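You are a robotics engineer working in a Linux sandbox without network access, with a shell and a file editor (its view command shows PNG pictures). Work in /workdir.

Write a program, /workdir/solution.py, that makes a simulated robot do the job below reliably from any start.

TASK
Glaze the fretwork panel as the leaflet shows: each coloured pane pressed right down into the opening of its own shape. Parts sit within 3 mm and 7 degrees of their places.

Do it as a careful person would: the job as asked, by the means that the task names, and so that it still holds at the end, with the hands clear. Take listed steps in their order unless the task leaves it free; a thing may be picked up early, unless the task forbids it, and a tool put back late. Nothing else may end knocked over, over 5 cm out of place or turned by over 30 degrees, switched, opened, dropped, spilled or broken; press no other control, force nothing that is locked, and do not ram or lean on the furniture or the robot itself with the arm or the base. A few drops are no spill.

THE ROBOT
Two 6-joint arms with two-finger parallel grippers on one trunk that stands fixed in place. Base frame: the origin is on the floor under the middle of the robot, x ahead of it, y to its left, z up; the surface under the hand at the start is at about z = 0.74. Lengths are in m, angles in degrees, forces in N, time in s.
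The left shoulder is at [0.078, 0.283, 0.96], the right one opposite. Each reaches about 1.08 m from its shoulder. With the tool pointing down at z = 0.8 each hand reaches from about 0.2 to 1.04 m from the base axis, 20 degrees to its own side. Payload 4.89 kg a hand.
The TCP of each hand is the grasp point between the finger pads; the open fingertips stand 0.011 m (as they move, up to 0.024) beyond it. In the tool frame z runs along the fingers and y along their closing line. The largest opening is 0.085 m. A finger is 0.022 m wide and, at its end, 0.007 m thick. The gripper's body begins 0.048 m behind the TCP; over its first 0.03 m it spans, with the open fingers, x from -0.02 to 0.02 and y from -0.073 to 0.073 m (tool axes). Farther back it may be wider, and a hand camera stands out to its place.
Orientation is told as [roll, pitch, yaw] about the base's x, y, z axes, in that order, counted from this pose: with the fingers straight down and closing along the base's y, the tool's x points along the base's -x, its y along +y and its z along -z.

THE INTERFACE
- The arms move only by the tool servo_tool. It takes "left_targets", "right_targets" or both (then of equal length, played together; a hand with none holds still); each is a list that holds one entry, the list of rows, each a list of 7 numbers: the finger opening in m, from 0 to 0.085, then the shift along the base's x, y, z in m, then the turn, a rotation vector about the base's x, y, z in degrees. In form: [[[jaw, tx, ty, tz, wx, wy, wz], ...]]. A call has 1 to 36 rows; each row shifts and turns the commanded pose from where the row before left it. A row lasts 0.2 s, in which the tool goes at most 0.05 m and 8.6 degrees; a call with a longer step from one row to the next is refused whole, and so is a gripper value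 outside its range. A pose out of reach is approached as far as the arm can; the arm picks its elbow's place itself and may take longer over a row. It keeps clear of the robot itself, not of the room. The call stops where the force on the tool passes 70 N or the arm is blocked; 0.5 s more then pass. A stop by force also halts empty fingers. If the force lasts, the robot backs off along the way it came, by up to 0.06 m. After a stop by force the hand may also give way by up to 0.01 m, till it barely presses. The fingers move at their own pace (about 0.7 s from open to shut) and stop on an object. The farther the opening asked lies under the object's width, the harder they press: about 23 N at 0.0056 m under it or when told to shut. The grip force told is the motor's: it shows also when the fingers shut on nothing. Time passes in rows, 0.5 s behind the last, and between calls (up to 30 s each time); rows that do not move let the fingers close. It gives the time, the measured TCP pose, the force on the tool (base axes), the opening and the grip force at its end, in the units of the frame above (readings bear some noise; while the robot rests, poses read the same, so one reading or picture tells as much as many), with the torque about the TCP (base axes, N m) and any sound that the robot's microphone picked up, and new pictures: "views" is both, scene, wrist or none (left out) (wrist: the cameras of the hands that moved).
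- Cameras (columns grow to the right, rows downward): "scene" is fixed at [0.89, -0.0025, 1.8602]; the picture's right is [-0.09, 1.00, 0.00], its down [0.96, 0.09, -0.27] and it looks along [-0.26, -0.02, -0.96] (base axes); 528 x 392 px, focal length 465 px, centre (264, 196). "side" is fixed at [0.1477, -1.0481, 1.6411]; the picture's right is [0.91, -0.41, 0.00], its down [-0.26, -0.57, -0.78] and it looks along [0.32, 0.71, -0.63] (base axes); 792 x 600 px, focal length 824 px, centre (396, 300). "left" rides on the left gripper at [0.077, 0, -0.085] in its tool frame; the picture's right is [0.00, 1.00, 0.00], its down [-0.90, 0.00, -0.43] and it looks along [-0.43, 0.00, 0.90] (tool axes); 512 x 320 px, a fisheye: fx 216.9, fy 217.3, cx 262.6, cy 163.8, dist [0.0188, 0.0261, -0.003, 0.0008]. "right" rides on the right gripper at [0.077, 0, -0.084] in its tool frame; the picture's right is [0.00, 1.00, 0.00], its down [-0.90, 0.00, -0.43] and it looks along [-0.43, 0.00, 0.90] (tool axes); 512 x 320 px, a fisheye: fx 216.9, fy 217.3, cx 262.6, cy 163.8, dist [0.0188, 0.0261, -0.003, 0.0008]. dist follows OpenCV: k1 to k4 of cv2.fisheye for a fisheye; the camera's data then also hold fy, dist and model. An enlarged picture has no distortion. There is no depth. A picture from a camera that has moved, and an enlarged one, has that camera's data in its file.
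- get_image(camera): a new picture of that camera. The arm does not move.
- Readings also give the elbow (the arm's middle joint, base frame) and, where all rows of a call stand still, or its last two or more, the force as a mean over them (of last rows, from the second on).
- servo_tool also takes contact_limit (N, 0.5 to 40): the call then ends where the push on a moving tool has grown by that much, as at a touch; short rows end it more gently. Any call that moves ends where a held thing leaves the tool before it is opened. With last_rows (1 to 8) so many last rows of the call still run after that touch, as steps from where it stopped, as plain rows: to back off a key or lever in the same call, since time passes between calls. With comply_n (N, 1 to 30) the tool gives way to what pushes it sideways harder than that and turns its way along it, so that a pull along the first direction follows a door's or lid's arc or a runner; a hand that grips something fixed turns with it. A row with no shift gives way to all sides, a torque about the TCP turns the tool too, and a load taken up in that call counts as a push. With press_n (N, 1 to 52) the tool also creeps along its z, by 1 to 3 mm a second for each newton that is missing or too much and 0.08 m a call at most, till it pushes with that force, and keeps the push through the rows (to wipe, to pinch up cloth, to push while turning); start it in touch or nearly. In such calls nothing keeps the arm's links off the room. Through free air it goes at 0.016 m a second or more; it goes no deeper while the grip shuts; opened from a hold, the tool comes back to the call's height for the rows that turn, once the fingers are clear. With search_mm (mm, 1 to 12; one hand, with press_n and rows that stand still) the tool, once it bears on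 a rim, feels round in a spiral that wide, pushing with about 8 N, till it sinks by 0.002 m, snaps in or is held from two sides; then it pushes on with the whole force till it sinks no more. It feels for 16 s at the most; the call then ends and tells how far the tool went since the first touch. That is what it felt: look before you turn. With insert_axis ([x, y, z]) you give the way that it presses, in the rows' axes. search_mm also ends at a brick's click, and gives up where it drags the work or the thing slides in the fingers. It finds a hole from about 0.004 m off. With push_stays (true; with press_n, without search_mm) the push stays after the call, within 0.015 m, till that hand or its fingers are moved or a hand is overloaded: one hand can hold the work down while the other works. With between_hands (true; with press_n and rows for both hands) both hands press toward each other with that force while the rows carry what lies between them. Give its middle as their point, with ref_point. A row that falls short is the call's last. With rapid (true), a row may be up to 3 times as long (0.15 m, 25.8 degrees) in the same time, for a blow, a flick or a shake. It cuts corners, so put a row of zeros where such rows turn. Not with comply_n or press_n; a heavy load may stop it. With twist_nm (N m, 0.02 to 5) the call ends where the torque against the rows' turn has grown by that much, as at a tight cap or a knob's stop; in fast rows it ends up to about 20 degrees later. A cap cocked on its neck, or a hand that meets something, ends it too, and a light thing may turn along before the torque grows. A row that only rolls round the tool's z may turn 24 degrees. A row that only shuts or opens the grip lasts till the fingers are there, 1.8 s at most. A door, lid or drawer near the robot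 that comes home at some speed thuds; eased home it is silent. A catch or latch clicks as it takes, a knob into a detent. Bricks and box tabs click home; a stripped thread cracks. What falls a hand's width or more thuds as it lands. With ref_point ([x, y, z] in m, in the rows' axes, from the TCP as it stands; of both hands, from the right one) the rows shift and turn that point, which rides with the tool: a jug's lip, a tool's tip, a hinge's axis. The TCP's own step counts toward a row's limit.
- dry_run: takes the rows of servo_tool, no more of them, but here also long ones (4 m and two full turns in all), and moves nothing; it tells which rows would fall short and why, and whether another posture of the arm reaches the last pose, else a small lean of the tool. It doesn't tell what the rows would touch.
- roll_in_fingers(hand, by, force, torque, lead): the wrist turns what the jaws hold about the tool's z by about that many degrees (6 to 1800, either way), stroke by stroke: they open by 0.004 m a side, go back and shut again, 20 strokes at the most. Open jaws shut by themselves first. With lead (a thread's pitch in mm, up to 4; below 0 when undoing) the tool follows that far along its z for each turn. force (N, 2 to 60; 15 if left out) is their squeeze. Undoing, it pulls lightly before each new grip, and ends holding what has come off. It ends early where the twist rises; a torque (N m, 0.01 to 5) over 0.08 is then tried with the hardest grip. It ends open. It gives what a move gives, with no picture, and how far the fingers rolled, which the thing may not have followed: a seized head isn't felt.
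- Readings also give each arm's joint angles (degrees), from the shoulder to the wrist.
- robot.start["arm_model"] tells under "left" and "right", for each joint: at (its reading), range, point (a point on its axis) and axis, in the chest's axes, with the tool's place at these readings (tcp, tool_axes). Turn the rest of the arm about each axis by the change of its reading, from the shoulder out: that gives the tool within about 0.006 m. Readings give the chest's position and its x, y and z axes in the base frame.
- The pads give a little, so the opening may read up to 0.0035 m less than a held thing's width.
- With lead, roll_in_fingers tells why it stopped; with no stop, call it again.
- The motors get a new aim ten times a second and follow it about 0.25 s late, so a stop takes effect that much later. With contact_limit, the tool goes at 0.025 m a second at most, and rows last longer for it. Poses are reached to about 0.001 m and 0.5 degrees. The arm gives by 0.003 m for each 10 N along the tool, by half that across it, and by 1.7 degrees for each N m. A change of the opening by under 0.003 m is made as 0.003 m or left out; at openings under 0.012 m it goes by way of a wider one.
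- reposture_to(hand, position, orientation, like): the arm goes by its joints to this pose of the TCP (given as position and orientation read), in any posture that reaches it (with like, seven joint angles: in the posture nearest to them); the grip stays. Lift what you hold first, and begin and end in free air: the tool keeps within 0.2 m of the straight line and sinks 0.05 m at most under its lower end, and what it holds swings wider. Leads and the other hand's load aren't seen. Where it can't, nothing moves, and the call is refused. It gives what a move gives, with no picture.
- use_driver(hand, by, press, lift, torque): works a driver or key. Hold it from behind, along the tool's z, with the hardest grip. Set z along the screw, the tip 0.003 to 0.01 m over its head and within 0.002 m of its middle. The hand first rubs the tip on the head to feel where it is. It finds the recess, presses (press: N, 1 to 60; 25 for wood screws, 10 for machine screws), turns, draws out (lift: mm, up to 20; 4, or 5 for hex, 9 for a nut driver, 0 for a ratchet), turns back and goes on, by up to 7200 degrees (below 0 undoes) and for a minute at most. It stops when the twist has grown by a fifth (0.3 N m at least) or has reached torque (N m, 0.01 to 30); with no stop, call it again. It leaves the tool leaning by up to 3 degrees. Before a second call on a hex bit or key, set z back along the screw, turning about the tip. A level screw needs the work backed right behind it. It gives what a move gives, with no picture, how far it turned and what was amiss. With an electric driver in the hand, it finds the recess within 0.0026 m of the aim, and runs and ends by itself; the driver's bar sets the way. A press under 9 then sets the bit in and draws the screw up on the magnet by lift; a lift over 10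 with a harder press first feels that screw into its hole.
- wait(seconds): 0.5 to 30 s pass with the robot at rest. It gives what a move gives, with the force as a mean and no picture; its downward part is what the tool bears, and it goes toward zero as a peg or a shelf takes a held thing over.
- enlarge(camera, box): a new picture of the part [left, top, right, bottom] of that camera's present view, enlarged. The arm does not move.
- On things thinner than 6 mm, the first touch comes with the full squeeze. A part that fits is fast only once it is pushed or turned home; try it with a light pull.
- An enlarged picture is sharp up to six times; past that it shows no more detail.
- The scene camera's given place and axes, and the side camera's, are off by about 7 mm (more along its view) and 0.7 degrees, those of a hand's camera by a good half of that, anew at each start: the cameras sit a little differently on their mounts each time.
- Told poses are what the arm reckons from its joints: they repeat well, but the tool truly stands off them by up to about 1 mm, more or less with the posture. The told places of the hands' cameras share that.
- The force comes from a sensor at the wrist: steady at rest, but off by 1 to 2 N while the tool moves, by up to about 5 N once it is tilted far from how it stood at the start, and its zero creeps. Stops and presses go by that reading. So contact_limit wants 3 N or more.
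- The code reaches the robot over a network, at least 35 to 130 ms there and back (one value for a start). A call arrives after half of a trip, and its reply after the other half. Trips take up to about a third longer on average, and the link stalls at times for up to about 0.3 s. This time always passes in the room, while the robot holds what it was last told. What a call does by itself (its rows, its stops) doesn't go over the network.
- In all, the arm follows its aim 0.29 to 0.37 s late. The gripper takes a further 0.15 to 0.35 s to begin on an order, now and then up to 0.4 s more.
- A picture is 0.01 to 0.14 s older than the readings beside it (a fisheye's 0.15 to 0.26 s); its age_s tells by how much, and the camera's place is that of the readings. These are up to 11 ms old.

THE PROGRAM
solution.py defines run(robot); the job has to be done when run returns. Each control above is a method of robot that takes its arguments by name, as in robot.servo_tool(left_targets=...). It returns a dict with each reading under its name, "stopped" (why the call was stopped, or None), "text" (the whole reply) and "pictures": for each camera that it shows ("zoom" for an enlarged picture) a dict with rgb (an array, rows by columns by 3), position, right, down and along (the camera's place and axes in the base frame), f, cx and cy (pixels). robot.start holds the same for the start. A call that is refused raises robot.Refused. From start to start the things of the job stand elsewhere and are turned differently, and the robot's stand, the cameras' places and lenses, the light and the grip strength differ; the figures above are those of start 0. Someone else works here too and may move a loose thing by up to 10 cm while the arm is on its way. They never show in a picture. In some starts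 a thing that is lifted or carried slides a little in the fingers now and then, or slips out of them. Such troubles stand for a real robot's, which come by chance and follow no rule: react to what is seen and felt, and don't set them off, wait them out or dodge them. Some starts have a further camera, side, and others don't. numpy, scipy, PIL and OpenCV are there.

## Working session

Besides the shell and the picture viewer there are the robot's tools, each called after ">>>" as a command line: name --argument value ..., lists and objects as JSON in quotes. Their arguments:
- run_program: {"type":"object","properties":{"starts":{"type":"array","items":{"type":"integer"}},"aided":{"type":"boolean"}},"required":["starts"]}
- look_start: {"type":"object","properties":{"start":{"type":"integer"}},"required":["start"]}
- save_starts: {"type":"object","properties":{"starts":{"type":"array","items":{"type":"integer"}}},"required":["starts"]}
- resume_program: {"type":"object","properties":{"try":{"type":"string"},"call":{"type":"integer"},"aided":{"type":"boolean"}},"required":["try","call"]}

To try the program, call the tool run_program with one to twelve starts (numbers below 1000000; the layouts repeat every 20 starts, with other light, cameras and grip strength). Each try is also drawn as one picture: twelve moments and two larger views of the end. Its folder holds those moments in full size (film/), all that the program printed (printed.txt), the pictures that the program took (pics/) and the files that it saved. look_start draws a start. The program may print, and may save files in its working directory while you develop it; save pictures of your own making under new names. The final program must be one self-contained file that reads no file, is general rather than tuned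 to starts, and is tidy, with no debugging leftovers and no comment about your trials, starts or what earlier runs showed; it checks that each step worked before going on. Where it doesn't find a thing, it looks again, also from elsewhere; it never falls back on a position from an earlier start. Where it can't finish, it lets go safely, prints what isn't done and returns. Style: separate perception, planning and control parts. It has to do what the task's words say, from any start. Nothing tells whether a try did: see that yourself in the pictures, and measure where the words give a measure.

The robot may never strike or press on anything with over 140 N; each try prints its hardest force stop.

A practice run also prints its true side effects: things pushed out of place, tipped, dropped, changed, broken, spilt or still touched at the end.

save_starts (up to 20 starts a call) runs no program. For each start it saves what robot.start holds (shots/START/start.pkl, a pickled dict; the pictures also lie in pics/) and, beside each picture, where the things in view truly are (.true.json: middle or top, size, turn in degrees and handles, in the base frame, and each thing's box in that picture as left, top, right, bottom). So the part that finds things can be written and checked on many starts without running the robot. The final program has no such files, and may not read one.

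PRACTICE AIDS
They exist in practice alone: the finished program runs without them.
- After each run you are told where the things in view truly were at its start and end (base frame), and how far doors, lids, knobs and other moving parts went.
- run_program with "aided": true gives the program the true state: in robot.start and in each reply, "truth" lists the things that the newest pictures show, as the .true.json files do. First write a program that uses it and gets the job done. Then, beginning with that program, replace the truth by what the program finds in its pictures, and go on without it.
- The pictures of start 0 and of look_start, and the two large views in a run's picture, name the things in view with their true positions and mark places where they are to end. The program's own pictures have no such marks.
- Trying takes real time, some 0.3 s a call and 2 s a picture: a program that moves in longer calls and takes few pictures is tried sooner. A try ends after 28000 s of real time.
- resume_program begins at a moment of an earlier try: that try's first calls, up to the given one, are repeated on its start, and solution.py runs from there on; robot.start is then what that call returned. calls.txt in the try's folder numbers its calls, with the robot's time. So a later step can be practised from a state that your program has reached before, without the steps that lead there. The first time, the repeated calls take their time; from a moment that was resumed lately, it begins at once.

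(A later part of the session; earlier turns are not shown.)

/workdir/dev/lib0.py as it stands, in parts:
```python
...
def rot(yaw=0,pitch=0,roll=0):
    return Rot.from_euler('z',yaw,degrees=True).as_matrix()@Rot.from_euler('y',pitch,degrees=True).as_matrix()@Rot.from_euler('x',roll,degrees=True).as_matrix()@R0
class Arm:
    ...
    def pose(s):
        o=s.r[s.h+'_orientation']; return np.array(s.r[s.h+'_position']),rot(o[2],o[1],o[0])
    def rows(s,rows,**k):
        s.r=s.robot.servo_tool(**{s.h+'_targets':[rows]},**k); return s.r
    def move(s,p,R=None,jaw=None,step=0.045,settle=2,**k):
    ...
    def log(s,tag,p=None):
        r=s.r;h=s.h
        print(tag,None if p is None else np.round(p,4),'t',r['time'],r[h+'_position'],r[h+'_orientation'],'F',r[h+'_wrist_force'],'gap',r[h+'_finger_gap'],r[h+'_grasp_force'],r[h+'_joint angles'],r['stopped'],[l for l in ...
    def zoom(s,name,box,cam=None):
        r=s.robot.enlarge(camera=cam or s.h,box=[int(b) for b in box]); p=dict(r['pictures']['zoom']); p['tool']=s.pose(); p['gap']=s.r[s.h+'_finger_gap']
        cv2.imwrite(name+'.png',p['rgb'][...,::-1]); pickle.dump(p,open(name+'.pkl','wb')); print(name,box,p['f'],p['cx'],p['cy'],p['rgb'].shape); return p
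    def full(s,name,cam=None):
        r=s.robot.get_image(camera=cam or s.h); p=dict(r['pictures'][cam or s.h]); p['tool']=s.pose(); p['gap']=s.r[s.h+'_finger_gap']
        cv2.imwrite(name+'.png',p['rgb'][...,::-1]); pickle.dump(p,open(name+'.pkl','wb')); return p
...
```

View /workdir/dev/m.png

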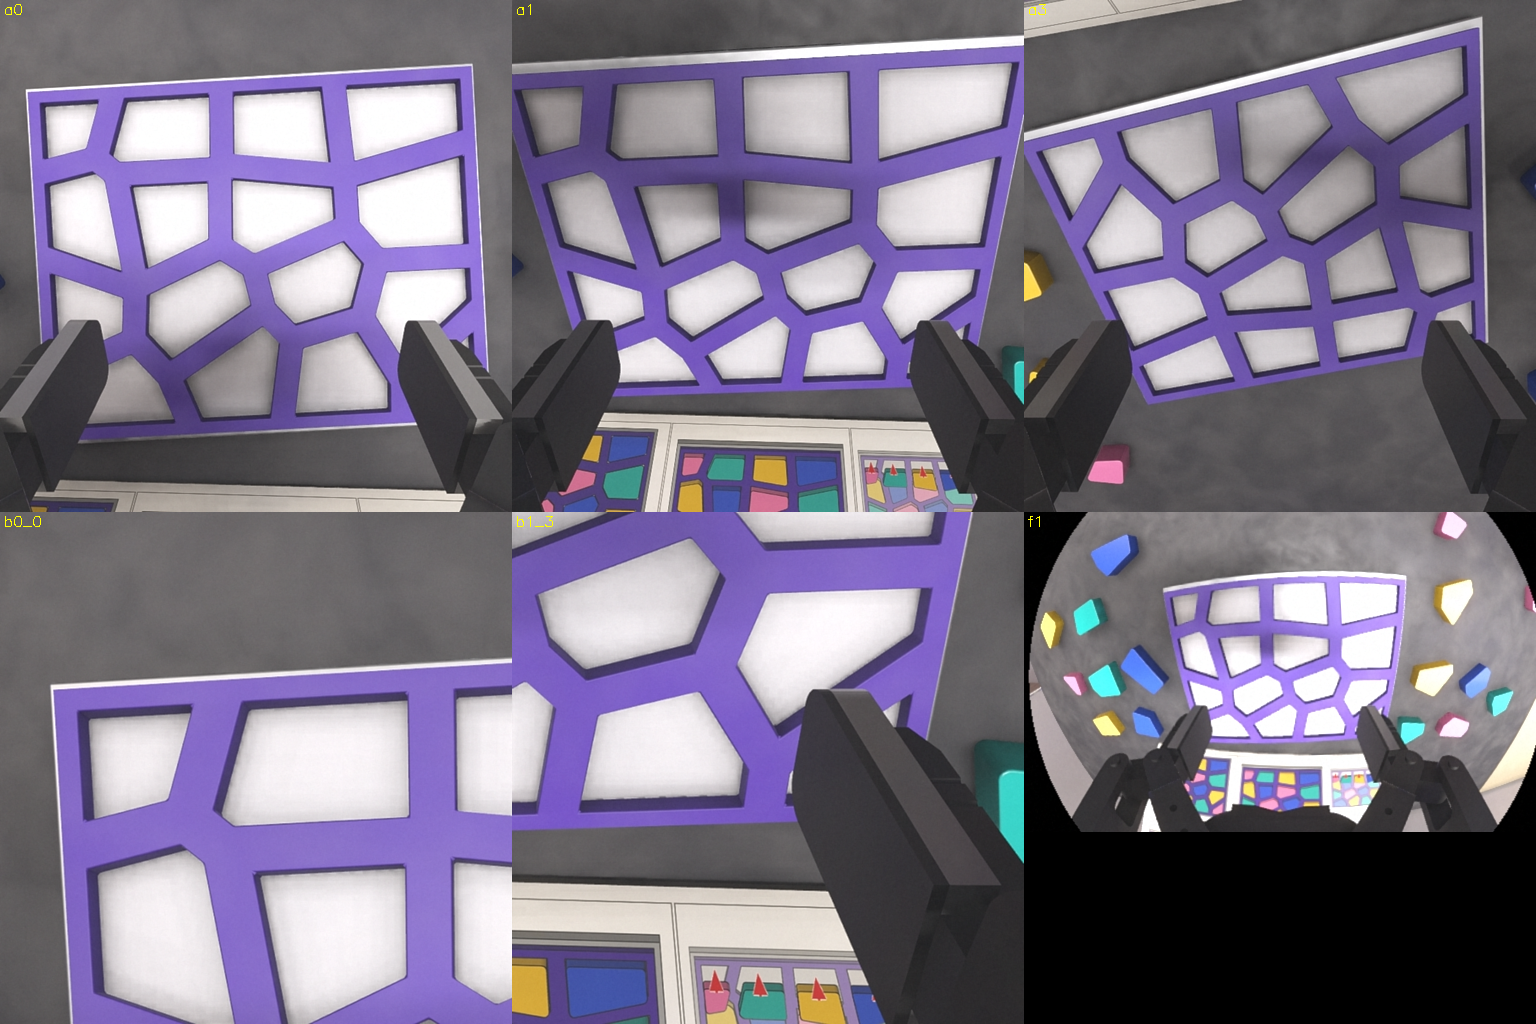

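View /workdir/dev/m2.png

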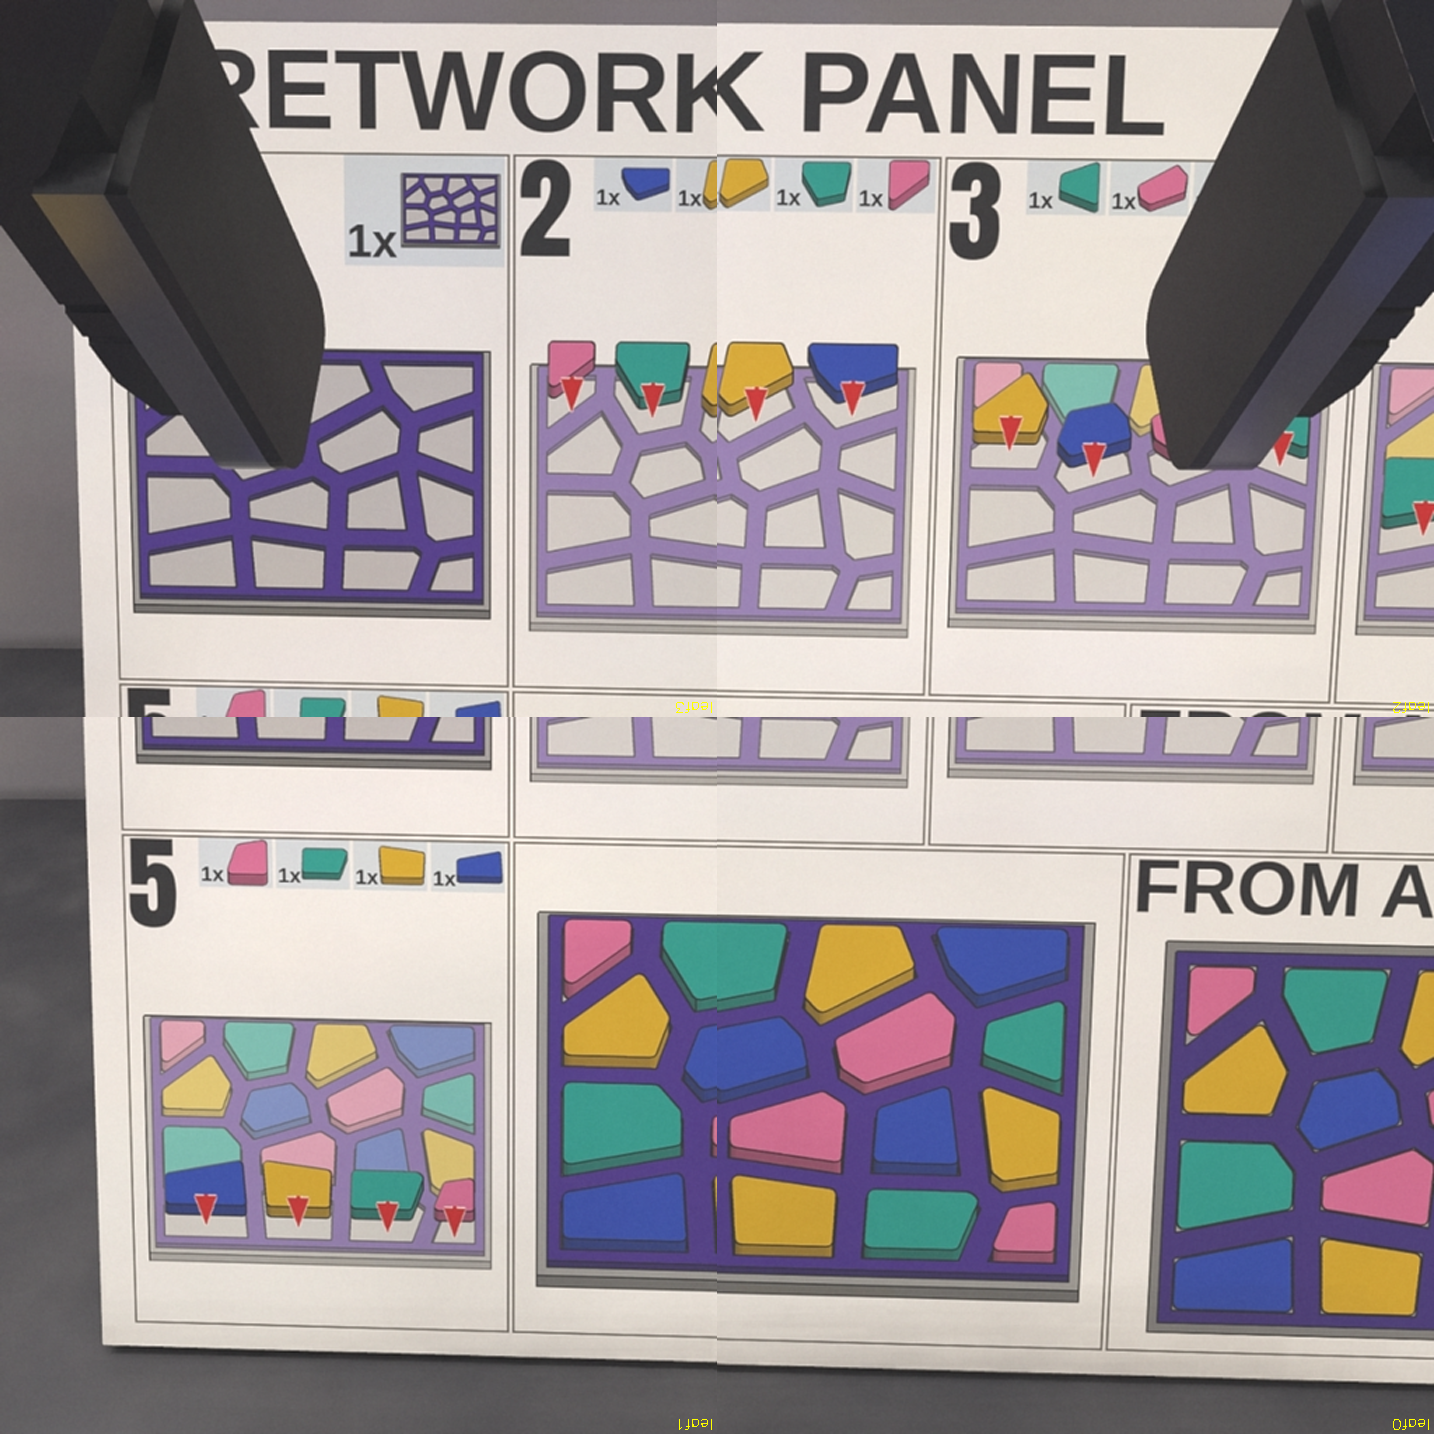

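```bash
cd /workdir; cat > dev/ortho.py <<'EOF'
import numpy as np,cv2,pickle,sys
def ortho(p,c,yaw,z,s=0.00025,W=1320,H=1080):
    u,v=np.meshgrid((np.arange(W)-W/2)*s,-(np.arange(H)-H/2)*s)
    a=np.radians(yaw)
    X=np.stack([c[0]+u*np.cos(a)-v*np.sin(a),c[1]+u*np.sin(a)+v*np.cos(a),0*u+z],-1)-p['position']
    d=X@p['along']; x=p['cx']+p['f']*(X@p['right'])/d; y=p['cy']+p['f']*(X@p['down'])/d
    return cv2.remap(p['rgb'],(x-.5).astype('f4'),(y-.5).astype('f4'),cv2.INTER_CUBIC)
if __name__=='__main__':
    ims=[]
    for k in (0,3):
        p=pickle.load(open(f'runs/003_start8/a{k}.pkl','rb'))
        im=ortho(p,(0.614,0.056),-87,0.764)[...,::-1].copy()
        for x in range(-160,161,20):
            cv2.line(im,(660+x*4,0),(660+x*4,1080),(0,200,0),1); cv2.putText(im,str(x),(660+x*4,15),0,0.5,(0,255,255),1)
        for y in range(-120,121,20):
            cv2.line(im,(0,540-y*4),(1320,540-y*4),(0,200,0),1); cv2.putText(im,str(y),(0,540-y*4),0,0.5,(0,255,255),1)
        cv2.imwrite(f'dev/o{k}.png',im)
EOF
python3 dev/ortho.py
```

```text
(no output)
```

View /workdir/dev/o0.png

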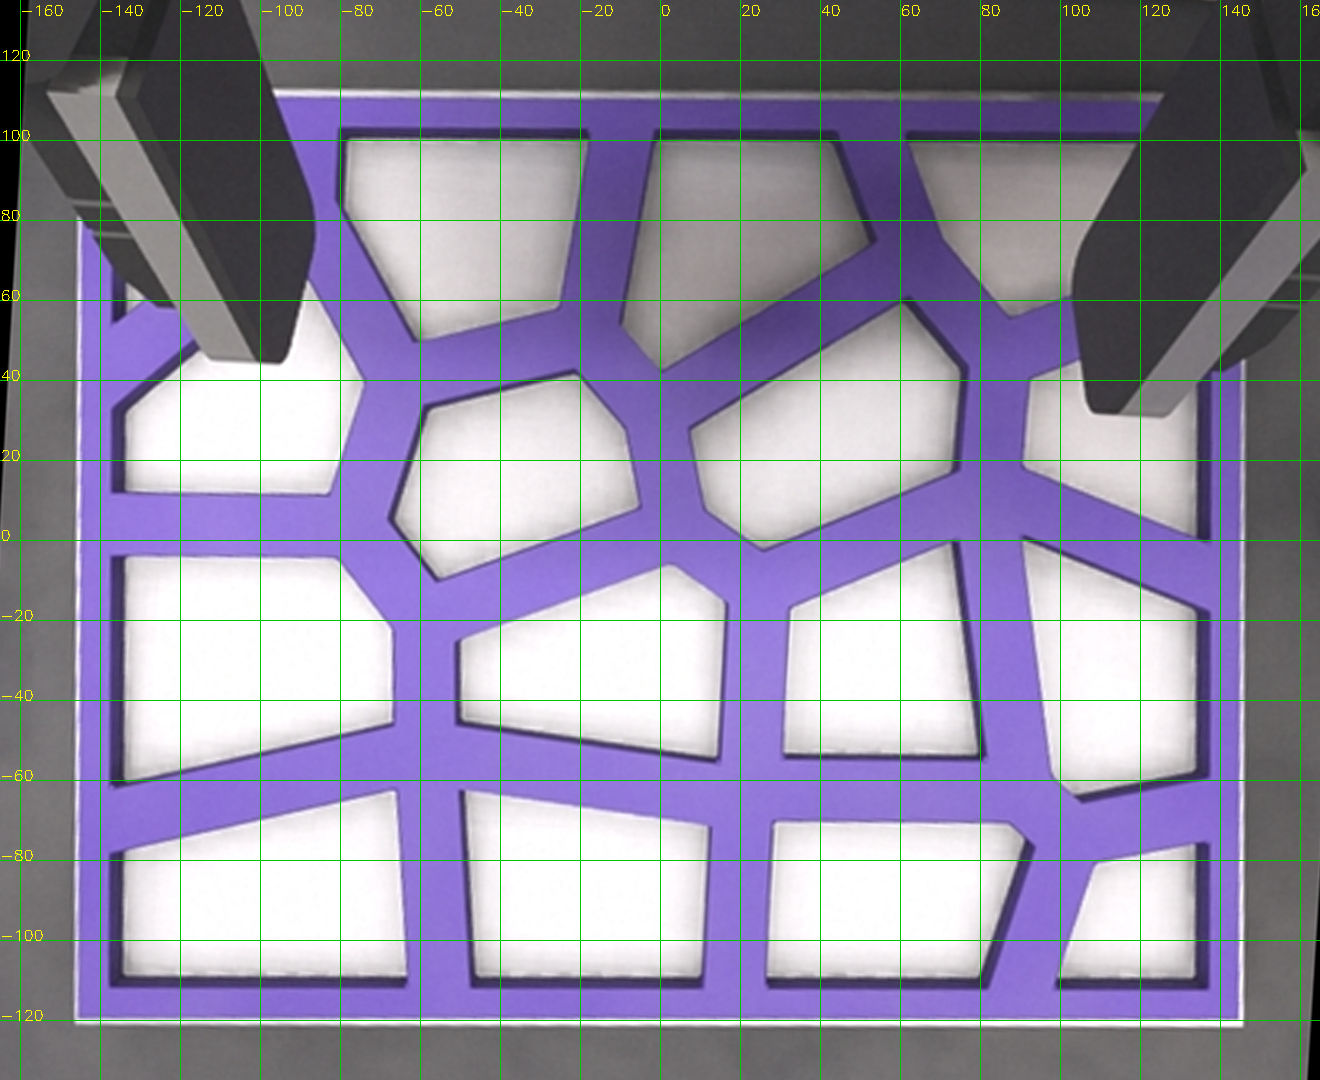

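View /workdir/dev/o3.png

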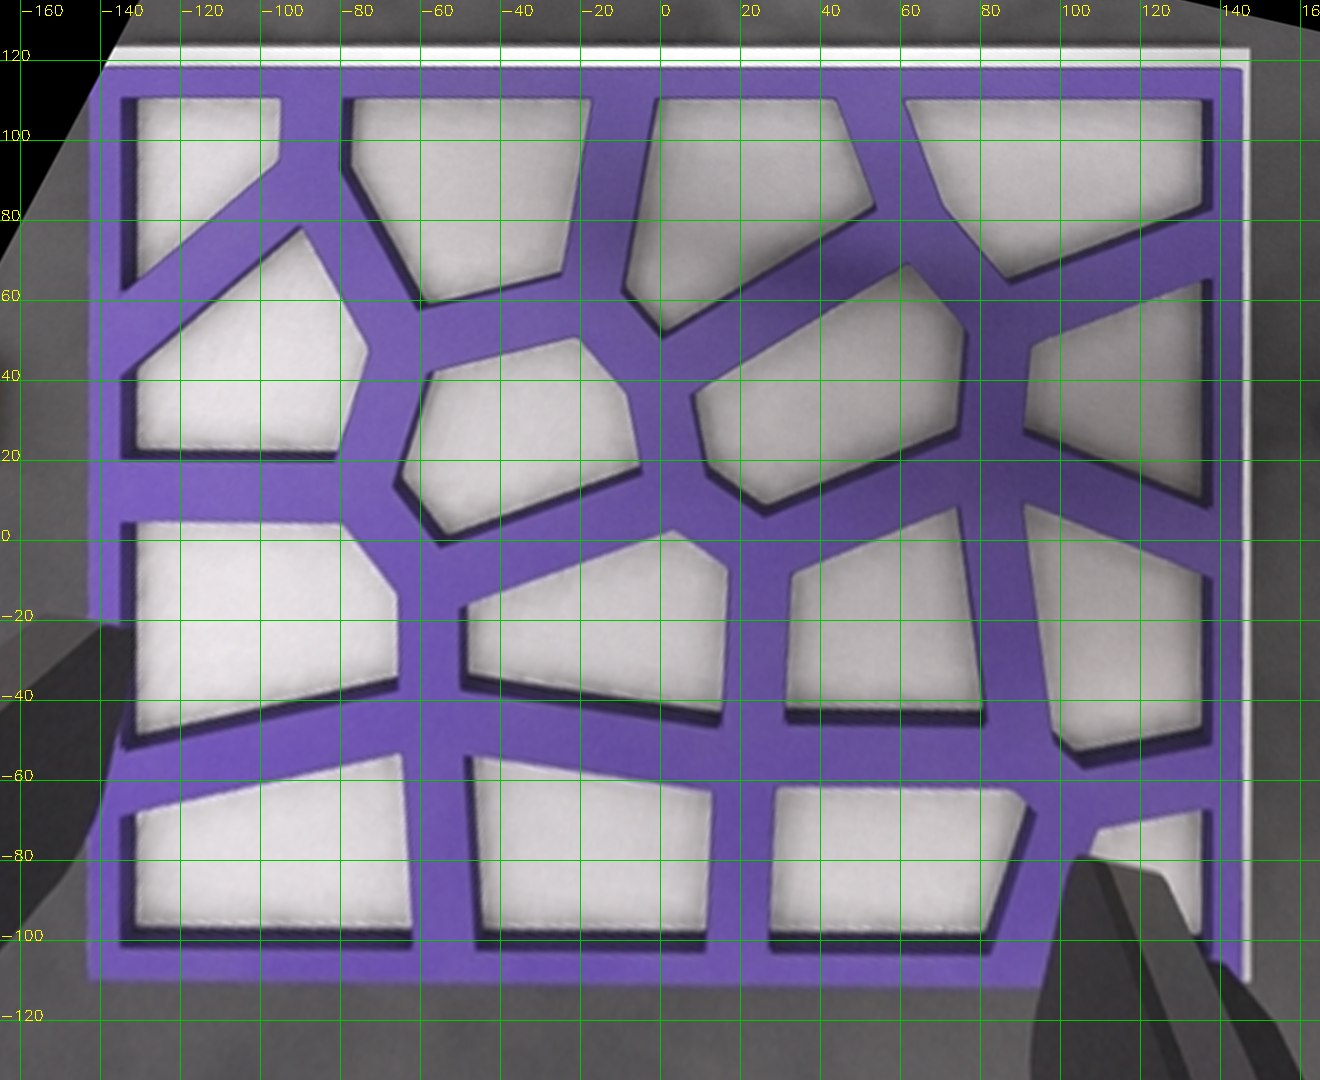

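```bash
cd /workdir; cat > dev/ba.py <<'EOF'
import numpy as np,cv2,pickle,glob
from scipy.spatial.transform import Rotation as Rot
from scipy.optimize import least_squares
from scipy.ndimage import map_coordinates, gaussian_filter1d
PX=[[(905,99),(1213,99),(1213,208),(1010,284),(944,206)],[(655,98),(836,98),(877,208),(663,339),(621,291)],[(343,98),(592,98),(562,276),(418,310),(341,168)],[(121,98),(281,98),(280,160),(121,294)],
[(1031,346),(1212,278),(1212,510),(1023,432)],[(692,393),(909,263),(968,333),(960,437),(766,517),(705,475)],[(429,372),(577,337),(627,393),(642,472),(441,547),(393,487)],[(301,226),(370,348),(337,462),(121,459),(121,376)],
[(1023,503),(1213,577),(1213,743),(1085,769),(1052,741)],[(792,574),(959,505),(987,724),(785,724)],[(460,605),(673,530),(728,568),(722,728),(460,689)],[(121,522),(342,523),(398,595),(398,690),(121,750)],
[(1098,829),(1213,808),(1213,954),(1057,954)],[(776,787),(1011,789),(1037,813),(990,954),(769,954)],[(464,755),(712,792),(707,952),(475,951)],[(121,816),(402,752),(413,951),(121,950)]]
polys=[(np.array([[(x-667)/4,(525-y)/4] for x,y in P])/1000)[::-1] for P in PX]
V=np.vstack(polys); idx=[];k=0
for P in polys:
    n=len(P); idx+= [(k+i,k+(i+1)%n) for i in range(n)]; k+=n
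idx=np.array(idx)
files=sorted(glob.glob('runs/003_start8/[ab]*.pkl')); pics=[pickle.load(open(f,'rb')) for f in files]
grp=[int(f.split('/')[-1][1]) for f in files]
S=dict(V=V,he=np.array([0.003,0.003,0,0,0,0.]),pan=np.array([0.614,0.056,0.764,np.radians(-87)]),d=np.array([0.008]),bias=np.array([0.]),pc=np.array([0.5,0.5]),ve=np.zeros((7,6)))
S['he'][:]=0
def cam(p,S,g):
    R=np.array([p['right'],p['down'],p['along']]).T
    u,_,vt=np.linalg.svd(R);R=u@vt
    return p['position']+R@(S['he'][:3]+S['ve'][g,:3]), R@Rot.from_rotvec(S['he'][3:]+S['ve'][g,3:]).as_matrix()
def world(q,z,S):
    a=S['pan'][3]; c,s=np.cos(a),np.sin(a)
    return np.stack([S['pan'][0]+c*q[:,0]-s*q[:,1],S['pan'][1]+s*q[:,0]+c*q[:,1],S['pan'][2]+z+0*q[:,0]],-1)
def proj(p,C,X,S):
    Y=(X-C[0])@C[1]; return np.stack([p['cx']+p['f']*Y[:,0]/Y[:,2],p['cy']+p['f']*Y[:,1]/Y[:,2]],-1)-S['pc']
def measure(S,rng,only=None):
    obs=[]
    for i,p in enumerate(pics):
        if only and 'a' not in files[i].split('/')[-1]: continue
        C=cam(p,S,grp[i]); im=p['rgb'].astype('f4'); G=im[...,1]; pur=(im[...,2]-im[...,1])/(im[...,2]+10)
        E=[];T=[]
        for e,(a,b) in enumerate(idx):
            L=np.linalg.norm(S['V'][a]-S['V'][b]); n=max(2,int(L/0.002)); m=min(0.35,0.003/L)
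            for t in np.linspace(m,1-m,n): E.append(e);T.append(t)
        E=np.array(E);T=np.array(T)
        A,B=S['V'][idx[E,0]],S['V'][idx[E,1]]; q=A+(B-A)*T[:,None]; t=(B-A)/np.linalg.norm(B-A,axis=1)[:,None]; nrm=np.stack([t[:,1],-t[:,0]],-1)
        X=world(q,0,S); N=world(q+nrm*1e-3,0,S)-X; vis=((C[0]-X)*N).sum(1)<0
        z=np.where(vis,-S['d'][0],0)
        u=proj(p,C,world(q,z,S),S); ut=proj(p,C,world(q+t*1e-3,z,S),S)-u; un=proj(p,C,world(q+nrm*1e-3,z,S),S)-u
        n2=np.stack([ut[:,1],-ut[:,0]],-1); n2/=np.linalg.norm(n2,axis=1)[:,None]; n2*=np.sign((n2*un).sum(1))[:,None]
        wall=np.abs(((proj(p,C,world(q,0,S),S)-u)*n2).sum(1))
        r=max(3,rng*p['f']/0.3); s=np.arange(-r-2,r+2.01,0.25)
        P=u[:,None]+s[None,:,None]*n2[:,None]
        ok=(P.min((1,2))>2)&(P.max((1,2))<509)
        g=map_coordinates(G,[P[...,1],P[...,0]],order=1); dg=-gaussian_filter1d(g,2.5,axis=1,order=1)*4
        k=dg[:,8:-8].argmax(1)+8; ar=np.arange(len(k)); y0,y1,y2=dg[ar,k-1],dg[ar,k],dg[ar,k+1]
        off=s[k]+0.25*0.5*(y0-y2)/np.minimum(y0-2*y1+y2,-1e-6)
        m=u+n2*off[:,None]; o=m+n2*(wall+3)[:,None]; ii=m-n2*4
        ok&=(y1>12)&(k>8)&(k<len(s)-9)&(map_coordinates(pur,[o[:,1],o[:,0]],order=1)>0.2)&(map_coordinates(pur,[ii[:,1],ii[:,0]],order=1)<0.1)
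        ok&=(~vis)|(wall>2)
        obs.append((i,E[ok],vis[ok],m[ok],n2[ok]))
    return obs
def resid(S,obs):
    out=[]
    for i,E,vis,m,n2 in obs:
        p=pics[i];C=cam(p,S,grp[i]); z=np.where(vis,-S['d'][0],0)
        a=proj(p,C,world(S['V'][idx[E,0]],z,S),S); b=proj(p,C,world(S['V'][idx[E,1]],z,S),S)
        t=b-a; n=np.stack([t[:,1],-t[:,0]],-1); n/=np.linalg.norm(n,axis=1)[:,None]; n*=np.sign((n*n2).sum(1))[:,None]
        out.append(((m-a)*n).sum(1)-S['bias'][0])
    return out
def solve(S,obs,keys,fs):
    sh=[S[k].shape for k in keys]; x0=np.concatenate([S[k].ravel() for k in keys])
    def un(x):
        T=dict(S);j=0
        for k,s in zip(keys,sh): n=int(np.prod(s)); T[k]=x[j:j+n].reshape(s); j+=n
        return T
    def f(x):
        T=un(x); r=np.concatenate(resid(T,obs)); r=np.sign(r)*fs*np.sqrt(np.log1p((r/fs)**2))
        return np.concatenate([r,(T['ve']/np.array([3e-4]*3+[1e-3]*3)).ravel()*2,T['he']/0.01,(T['V']-V).ravel()/0.01])
    x=least_squares(f,x0,x_scale='jac',max_nfev=8).x
    return un(x)
if __name__=='__main__':
  for rng,keys,fs,only in [(0.007,['he','pan'],3,1),(0.004,['he','pan'],2,1),(0.002,['he','pan','d','ve'],1,0),(0.001,['V','he','d','ve','bias','pc'],0.5,0),(0.001,['V','he','pan','d','ve','bias','pc'],0.3,0)]:
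    obs=measure(S,rng,only); S=solve(S,obs,keys,fs); r=np.concatenate(resid(S,obs))
    print(len(r),np.median(np.abs(r)),r.std(),{k:np.round(v,5) for k,v in S.items() if k not in('V','ve')})
  print(np.round(S['ve']*1000,2))
  k=0
  for P in polys: print(np.round(S['V'][k:k+len(P)]*1000,2).tolist()); k+=len(P)
  pickle.dump(S,open('dev/S.pkl','wb'))
EOF
time python3 dev/ba.py
```

```text
8322 0.3554652110958081 0.7688720292990063 {'he': array([ 0.00368,  0.00446,  0.00224,  0.0019 , -0.01158,  0.00766]), 'pan': array([ 0.61344,  0.0553 ,  0.76427, -1.52774]), 'd': array([0.008]), 'bias': array([0.]), 'pc': array([0.5, 0.5])}
8559 0.349638486118673 0.48991946642140083 {'he': array([ 0.00364,  0.00451,  0.00214,  0.00193, -0.01145,  0.00763]), 'pan': array([ 0.61345,  0.05531,  0.76438, -1.52772]), 'd': array([0.008]), 'bias': array([0.]), 'pc': array([0.5, 0.5])}
15775 0.3127142416100597 0.5525025037129332 {'he': array([ 0.00376,  0.00435,  0.00141,  0.00098, -0.01219,  0.00973]), 'pan': array([ 0.61334,  0.05486,  0.7644 , -1.52994]), 'd': array([0.00692]), 'bias': array([0.]), 'pc': array([0.5, 0.5])}
15478 0.08186841794936892 0.14376318818693343 {'he': array([ 2.41e-03,  3.99e-03, -5.00e-05, -1.08e-03, -6.87e-03, -1.48e-03]), 'pan': array([ 0.61334,  0.05486,  0.7644 , -1.52994]), 'd': array([0.00632]), 'bias': array([0.03325]), 'pc': array([0.44306, 0.511  ])}
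15319 0.08047273039522113 0.1440680960920004 {'he': array([ 0.00241,  0.00376,  0.00068, -0.0011 , -0.00686, -0.00147]), 'pan': array([ 0.61358,  0.05553,  0.76375, -1.51819]), 'd': array([0.0063]), 'bias': array([0.03229]), 'pc': array([0.4403 , 0.51185])}
[[ 0.1   0.05 -0.1   0.43  0.47 -0.23]
 [ 0.05  0.01 -0.   -0.49  0.49  0.14]
 [ 0.09  0.   -0.09 -0.74 -0.35  0.06]
 [-0.11 -0.04  0.08  0.16 -0.44 -0.42]
 [-0.17 -0.01 -0.06 -0.03 -0.7   0.03]
 [ 0.05 -0.09 -0.15  0.08  0.2   0.2 ]
 [-0.    0.09  0.33  0.59  0.3   0.21]]
[[69.86, 80.18], [86.62, 60.39], [136.68, 79.39], [136.76, 106.53], [60.04, 106.73]]
[[-10.88, 58.35], [-0.85, 46.83], [53.05, 79.53], [42.92, 106.79], [-2.22, 106.87]]
[[-81.64, 89.49], [-62.03, 53.87], [-26.43, 62.53], [-18.51, 106.92], [-80.88, 107.06]]
[[-137.04, 58.21], [-97.59, 91.49], [-96.98, 107.13], [-136.89, 107.21]]
[[89.8, 23.04], [136.54, 4.09], [136.66, 62.23], [91.75, 45.13]]
[[10.33, 12.34], [24.85, 2.17], [73.63, 22.27], [75.88, 48.22], [61.1, 65.67], [6.41, 32.49]]
[[-68.77, 9.56], [-57.02, -5.56], [-6.07, 12.77], [-10.04, 32.77], [-22.31, 47.01], [-59.81, 37.86]]
[[-137.09, 37.1], [-137.18, 16.47], [-83.58, 16.0], [-74.74, 43.76], [-92.08, 75.19]]
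[[97.25, -54.3], [104.44, -60.65], [136.37, -54.35], [136.47, -13.22], [89.49, 5.84]]
[[29.78, -49.77], [80.49, -50.15], [73.42, 4.82], [31.61, -12.39]]
[[-51.59, -41.34], [13.65, -50.92], [15.6, -10.95], [1.89, -1.37], [-51.7, -20.7]]
[[-137.39, -57.23], [-67.64, -41.5], [-67.81, -17.79], [-81.63, -0.06], [-137.19, 0.39]]
[[97.75, -107.27], [136.22, -107.4], [136.3, -70.79], [108.04, -76.3]]
[[25.66, -107.05], [80.76, -107.24], [92.61, -71.79], [86.62, -66.27], [27.56, -65.78]]
[[-47.78, -106.82], [9.55, -107.01], [11.42, -66.8], [-50.68, -57.7]]
[[-137.53, -106.54], [-63.87, -106.77], [-66.78, -57.77], [-137.42, -73.7]]
real	0m22.449s
user	0m28.398s
sys	0m0.542s
```

```bash
cd /workdir; cat dev/lib0.py > solution.py; cat >> solution.py <<'EOF'
def box(A,X,rad):
    p,R=A.pose(); c=p+R@np.array([0.077,0,-0.0845]); C=R@np.array([[0,1,0],[-0.9025,0,-0.4308],[-0.4308,0,0.9025]]).T
    Y=(np.array(X)-c)@C; r=np.hypot(Y[0],Y[1]); th=np.arctan2(r,Y[2]); u=np.array([262.6,163.8])+217*th*Y[:2]/r
    h=217*rad/np.linalg.norm(Y)
    return [u[0]-h,u[1]-h,u[0]+h,u[1]+h]
def run(robot):
    L=Arm(robot,'left'); A=Arm(robot,'right')
    L.move([0.45,0.5,1.05])
    A.r=L.r
    # rim close-up
    A.move([0.56,0.0,0.82],rot(0),settle=4)
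    A.zoom('rim0',box(A,[0.535,0.0,0.764],0.045)); A.zoom('rim1',box(A,[0.555,0.0,0.764],0.015))
    A.move([0.56,0.0,0.86],rot(0))
    k=0
    for (x,y) in [(0.524,-0.255),(0.633,-0.256),(0.619,-0.162)]:
        for yaw in (0,90,170):
            R=rot(yaw)
            A.move(np.array([x,y,0.83])-R[:,0]*0.03,R,settle=4)
            A.zoom(f'p{k}_{yaw}',box(A,[x,y,0.755],0.055))
        k+=1
    A.move([0.619,-0.162,0.83],rot(-143+180+90),settle=4)
    for i in range(3): A.rows([[0.085,0,0,0,0,0,0]]*2); A.log('still')
    for d in (0.0003,0.0003,-0.0003,-0.0003,0.001,-0.001):
        A.rows([[0.085,d,d,0,0,0,d*1000]]+[[0.085,0,0,0,0,0,0]]*2); A.log(f'step {d}')
    A.move([0.619,-0.162,0.771],settle=2,contact_limit=5)
    A.zoom('open',box(A,[0.619,-0.162,0.755],0.065))
    A.rows([[0.0,0,0,0,0,0,0]]); A.log('shut'); A.jaw=0
    A.rows([[0.0,0,0,0,0,0,0]]*2); A.log('shut')
    A.zoom('held0',box(A,[0.619,-0.162,0.755],0.055))
    A.move([0.619,-0.162,0.83],settle=4)
    A.zoom('held1',box(A,[0.619,-0.162,0.814],0.055)); A.full('heldf')
    A.zoom('side',[350,330,600,520],cam='side')
    A.move([0.619,-0.162,0.775],settle=2)
    A.move([0.619,-0.162,0.76],settle=0,contact_limit=5)
    A.rows([[0.0,0,0,0,0,0,0]]*2); A.log('still')
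    A.rows([[0.06,0,0,0,0,0,0]]); A.log('open'); A.jaw=0.06
    A.move([0.619,-0.162,0.83],settle=2)
    A.move([0.55,-0.13,0.83],jaw=0,settle=3)
    A.zoom('side2',[330,330,530,480],cam='side')
    A.move([0.55,-0.13,0.775],settle=2)
    A.move([0.55,-0.13,0.755],settle=0,contact_limit=5)
    A.rows([[0.0,0,0,0,0,0,0]]*2); A.log('still')
    A.move([0.55,-0.13,0.85],settle=2)
EOF
```

```text
(no output)
```

>>> run_program --starts '[8]' --aided true

```text
start 8: the program ran to its end; ended at 77 s after 53 calls; force stops 0; side effects: w pane0 is still touched; picture: runs/004_start8/film.png
truly, at the start (base frame, m): fretwork panel middle [0.614, 0.056, 0.752], turned -87.0 degrees; blue pane middle [0.619, -0.162, 0.75], turned -143.0 degrees; yellow pane middle [0.733, -0.299, 0.75], turned -73.0 degrees; teal pane middle [0.524, -0.255, 0.75], turned -76.0 degrees; pink pane middle [0.412, 0.267, 0.75], turned -108.0 degrees; teal pane middle [0.633, -0.256, 0.75], turned -83.0 degrees; pink pane middle [0.468, 0.502, 0.75], turned -69.0 degrees; blue pane middle [0.718, -0.188, 0.75], turned -13.0 degrees; yellow pane middle [0.531, -0.374, 0.75], turned -145.0 degrees; yellow pane middle [0.511, 0.287, 0.75], turned -69.0 degrees; blue pane middle [0.633, 0.377, 0.75], turned -69.0 degrees; pink pane middle [0.728, 0.366, 0.75], turned -131.0 degrees; teal pane middle [0.722, 0.266, 0.75], turned -75.0 degrees; pink pane middle [0.642, -0.354, 0.75], turned -1.0 degrees; teal pane middle [0.681, 0.475, 0.75], turned 100.0 degrees; yellow pane middle [0.62, 0.273, 0.75], turned -111.0 degrees
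truly, at the end (base frame, m): fretwork panel middle [0.614, 0.057, 0.752], turned -87.0 degrees; blue pane middle [0.548, -0.128, 0.831], turned -146.0 degrees; yellow pane middle [0.733, -0.299, 0.75], turned -73.0 degrees; teal pane middle [0.524, -0.255, 0.75], turned -76.0 degrees; pink pane middle [0.412, 0.267, 0.75], turned -108.0 degrees; teal pane middle [0.633, -0.256, 0.75], turned -83.0 degrees; pink pane middle [0.468, 0.502, 0.75], turned -69.0 degrees; blue pane middle [0.718, -0.188, 0.75], turned -13.0 degrees; yellow pane middle [0.531, -0.374, 0.75], turned -145.0 degrees; yellow pane middle [0.511, 0.287, 0.75], turned -69.0 degrees; blue pane middle [0.633, 0.377, 0.75], turned -69.0 degrees; pink pane middle [0.728, 0.366, 0.75], turned -131.0 degrees; teal pane middle [0.722, 0.266, 0.75], turned -75.0 degrees; pink pane middle [0.642, -0.354, 0.75], turned -1.0 degrees; teal pane middle [0.681, 0.475, 0.75], turned 100.0 degrees; yellow pane middle [0.62, 0.273, 0.75], turned -111.0 degrees
2190175086917), np.float64(358.25650529186805), np.float64(303.7385011722221)] 478.8 253.0 126.8 (512, 512, 3)
side [350, 330, 600, 520] 2602.9 146.5 -94.7 (600, 792, 3)
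move [ 0.619 -0.162  0.775] t 66.3 [0.6182, -0.1619, 0.7753] [0.1, -0.3, 126.9] F [0.2, -0.3, -0.1] gap 0.071 35.0 [12.2, 34.4, 0.0, 103.9, 138.1, 89.8, -114.7] None []
move [ 0.619 -0.162  0.76 ] t 67.4 [0.6191, -0.1619, 0.7718] [0.1, -0.3, 126.9] F [0.3, 0.0, 0.4] gap 0.071 34.7 [12.1, 34.9, 0.0, 103.8, 138.5, 89.8, -114.7] stopped in row 1 (right hand): the force on the tool changed by as much as was asked; the commanded pose now lies on the row's line, as far along as the tool got ["stopped in row 1 (right hand): the force on the tool changed by as much as was asked; the commanded pose now lies on the row's line, as far along as the tool got"]
still None t 68.4 [0.619, -0.1619, 0.7718] [0.1, -0.3, 126.9] F [-0.3, -0.1, 0.5] gap 0.071 34.8 [12.1, 34.9, 0.0, 103.8, 138.5, 89.8, -114.7] None []
open None t 69.2 [0.6191, -0.1619, 0.7718] [0.1, -0.3, 126.9] F [-0.2, 0.1, 0.3] gap 0.071 34.3 [12.1, 34.9, 0.0, 103.8, 138.5, 89.8, -114.7] None []
move [ 0.619 -0.162  0.83 ] t 70.6 [0.6187, -0.1618, 0.8295] [0.1, -0.3, 126.9] F [0.0, -0.4, -1.0] gap 0.071 34.6 [12.1, 29.2, 0.0, 102.1, 131.1, 89.8, -114.7] None []
move [ 0.55 -0.13  0.83] t 72.3 [0.5505, -0.1308, 0.8298] [0.1, -0.3, 126.9] F [-0.1, -0.4, -0.6] gap 0.071 34.5 [16.8, 24.3, 0.0, 110.3, 134.4, 89.8, -110.1] None []
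side2 [330, 330, 530, 480] 3264.0 261.4 -115.8 (600, 792, 3)
move [ 0.55  -0.13   0.775] t 73.8 [0.5512, -0.1307, 0.7826] [-0.9, -0.4, 126.8] F [-0.3, -5.5, 17.0] gap 0.071 34.7 [16.6, 29.3, 0.0, 112.5, 142.4, 89.3, -110.2] None []
move [ 0.55  -0.13   0.755] t 75.0 [0.551, -0.1307, 0.7776] [-0.2, -0.1, 126.6] F [0.2, -2.3, -0.6] gap 0.072 34.5 [16.8, 29.9, 0.0, 112.1, 142.2, 89.8, -109.8] stopped in row 1 (right hand): the force on the tool changed by as much as was asked; the commanded pose now lies on the row's line, as far along as the tool got ["stopped in row 1 (right hand): the force on the tool changed by as much as was asked; the commanded pose now lies on the row's line, as far along as the tool got"]
still None t 76.0 [0.5502, -0.1307, 0.7776] [0.0, 0.0, 127.0] F [1.0, -3.4, -0.8] gap 0.072 35.1 [16.9, 29.9, 0.0, 112.1, 142.1, 90.0, -110.0] None []
move [ 0.55 -0.13  0.85] t 77.4 [0.5495, -0.1289, 0.8505] [0.0, 0.0, 127.0] F [0.3, -0.4, -0.6] gap 0.072 34.8 [17.1, 22.3, 0.0, 109.4, 131.7, 90.0, -109.9] None []
```

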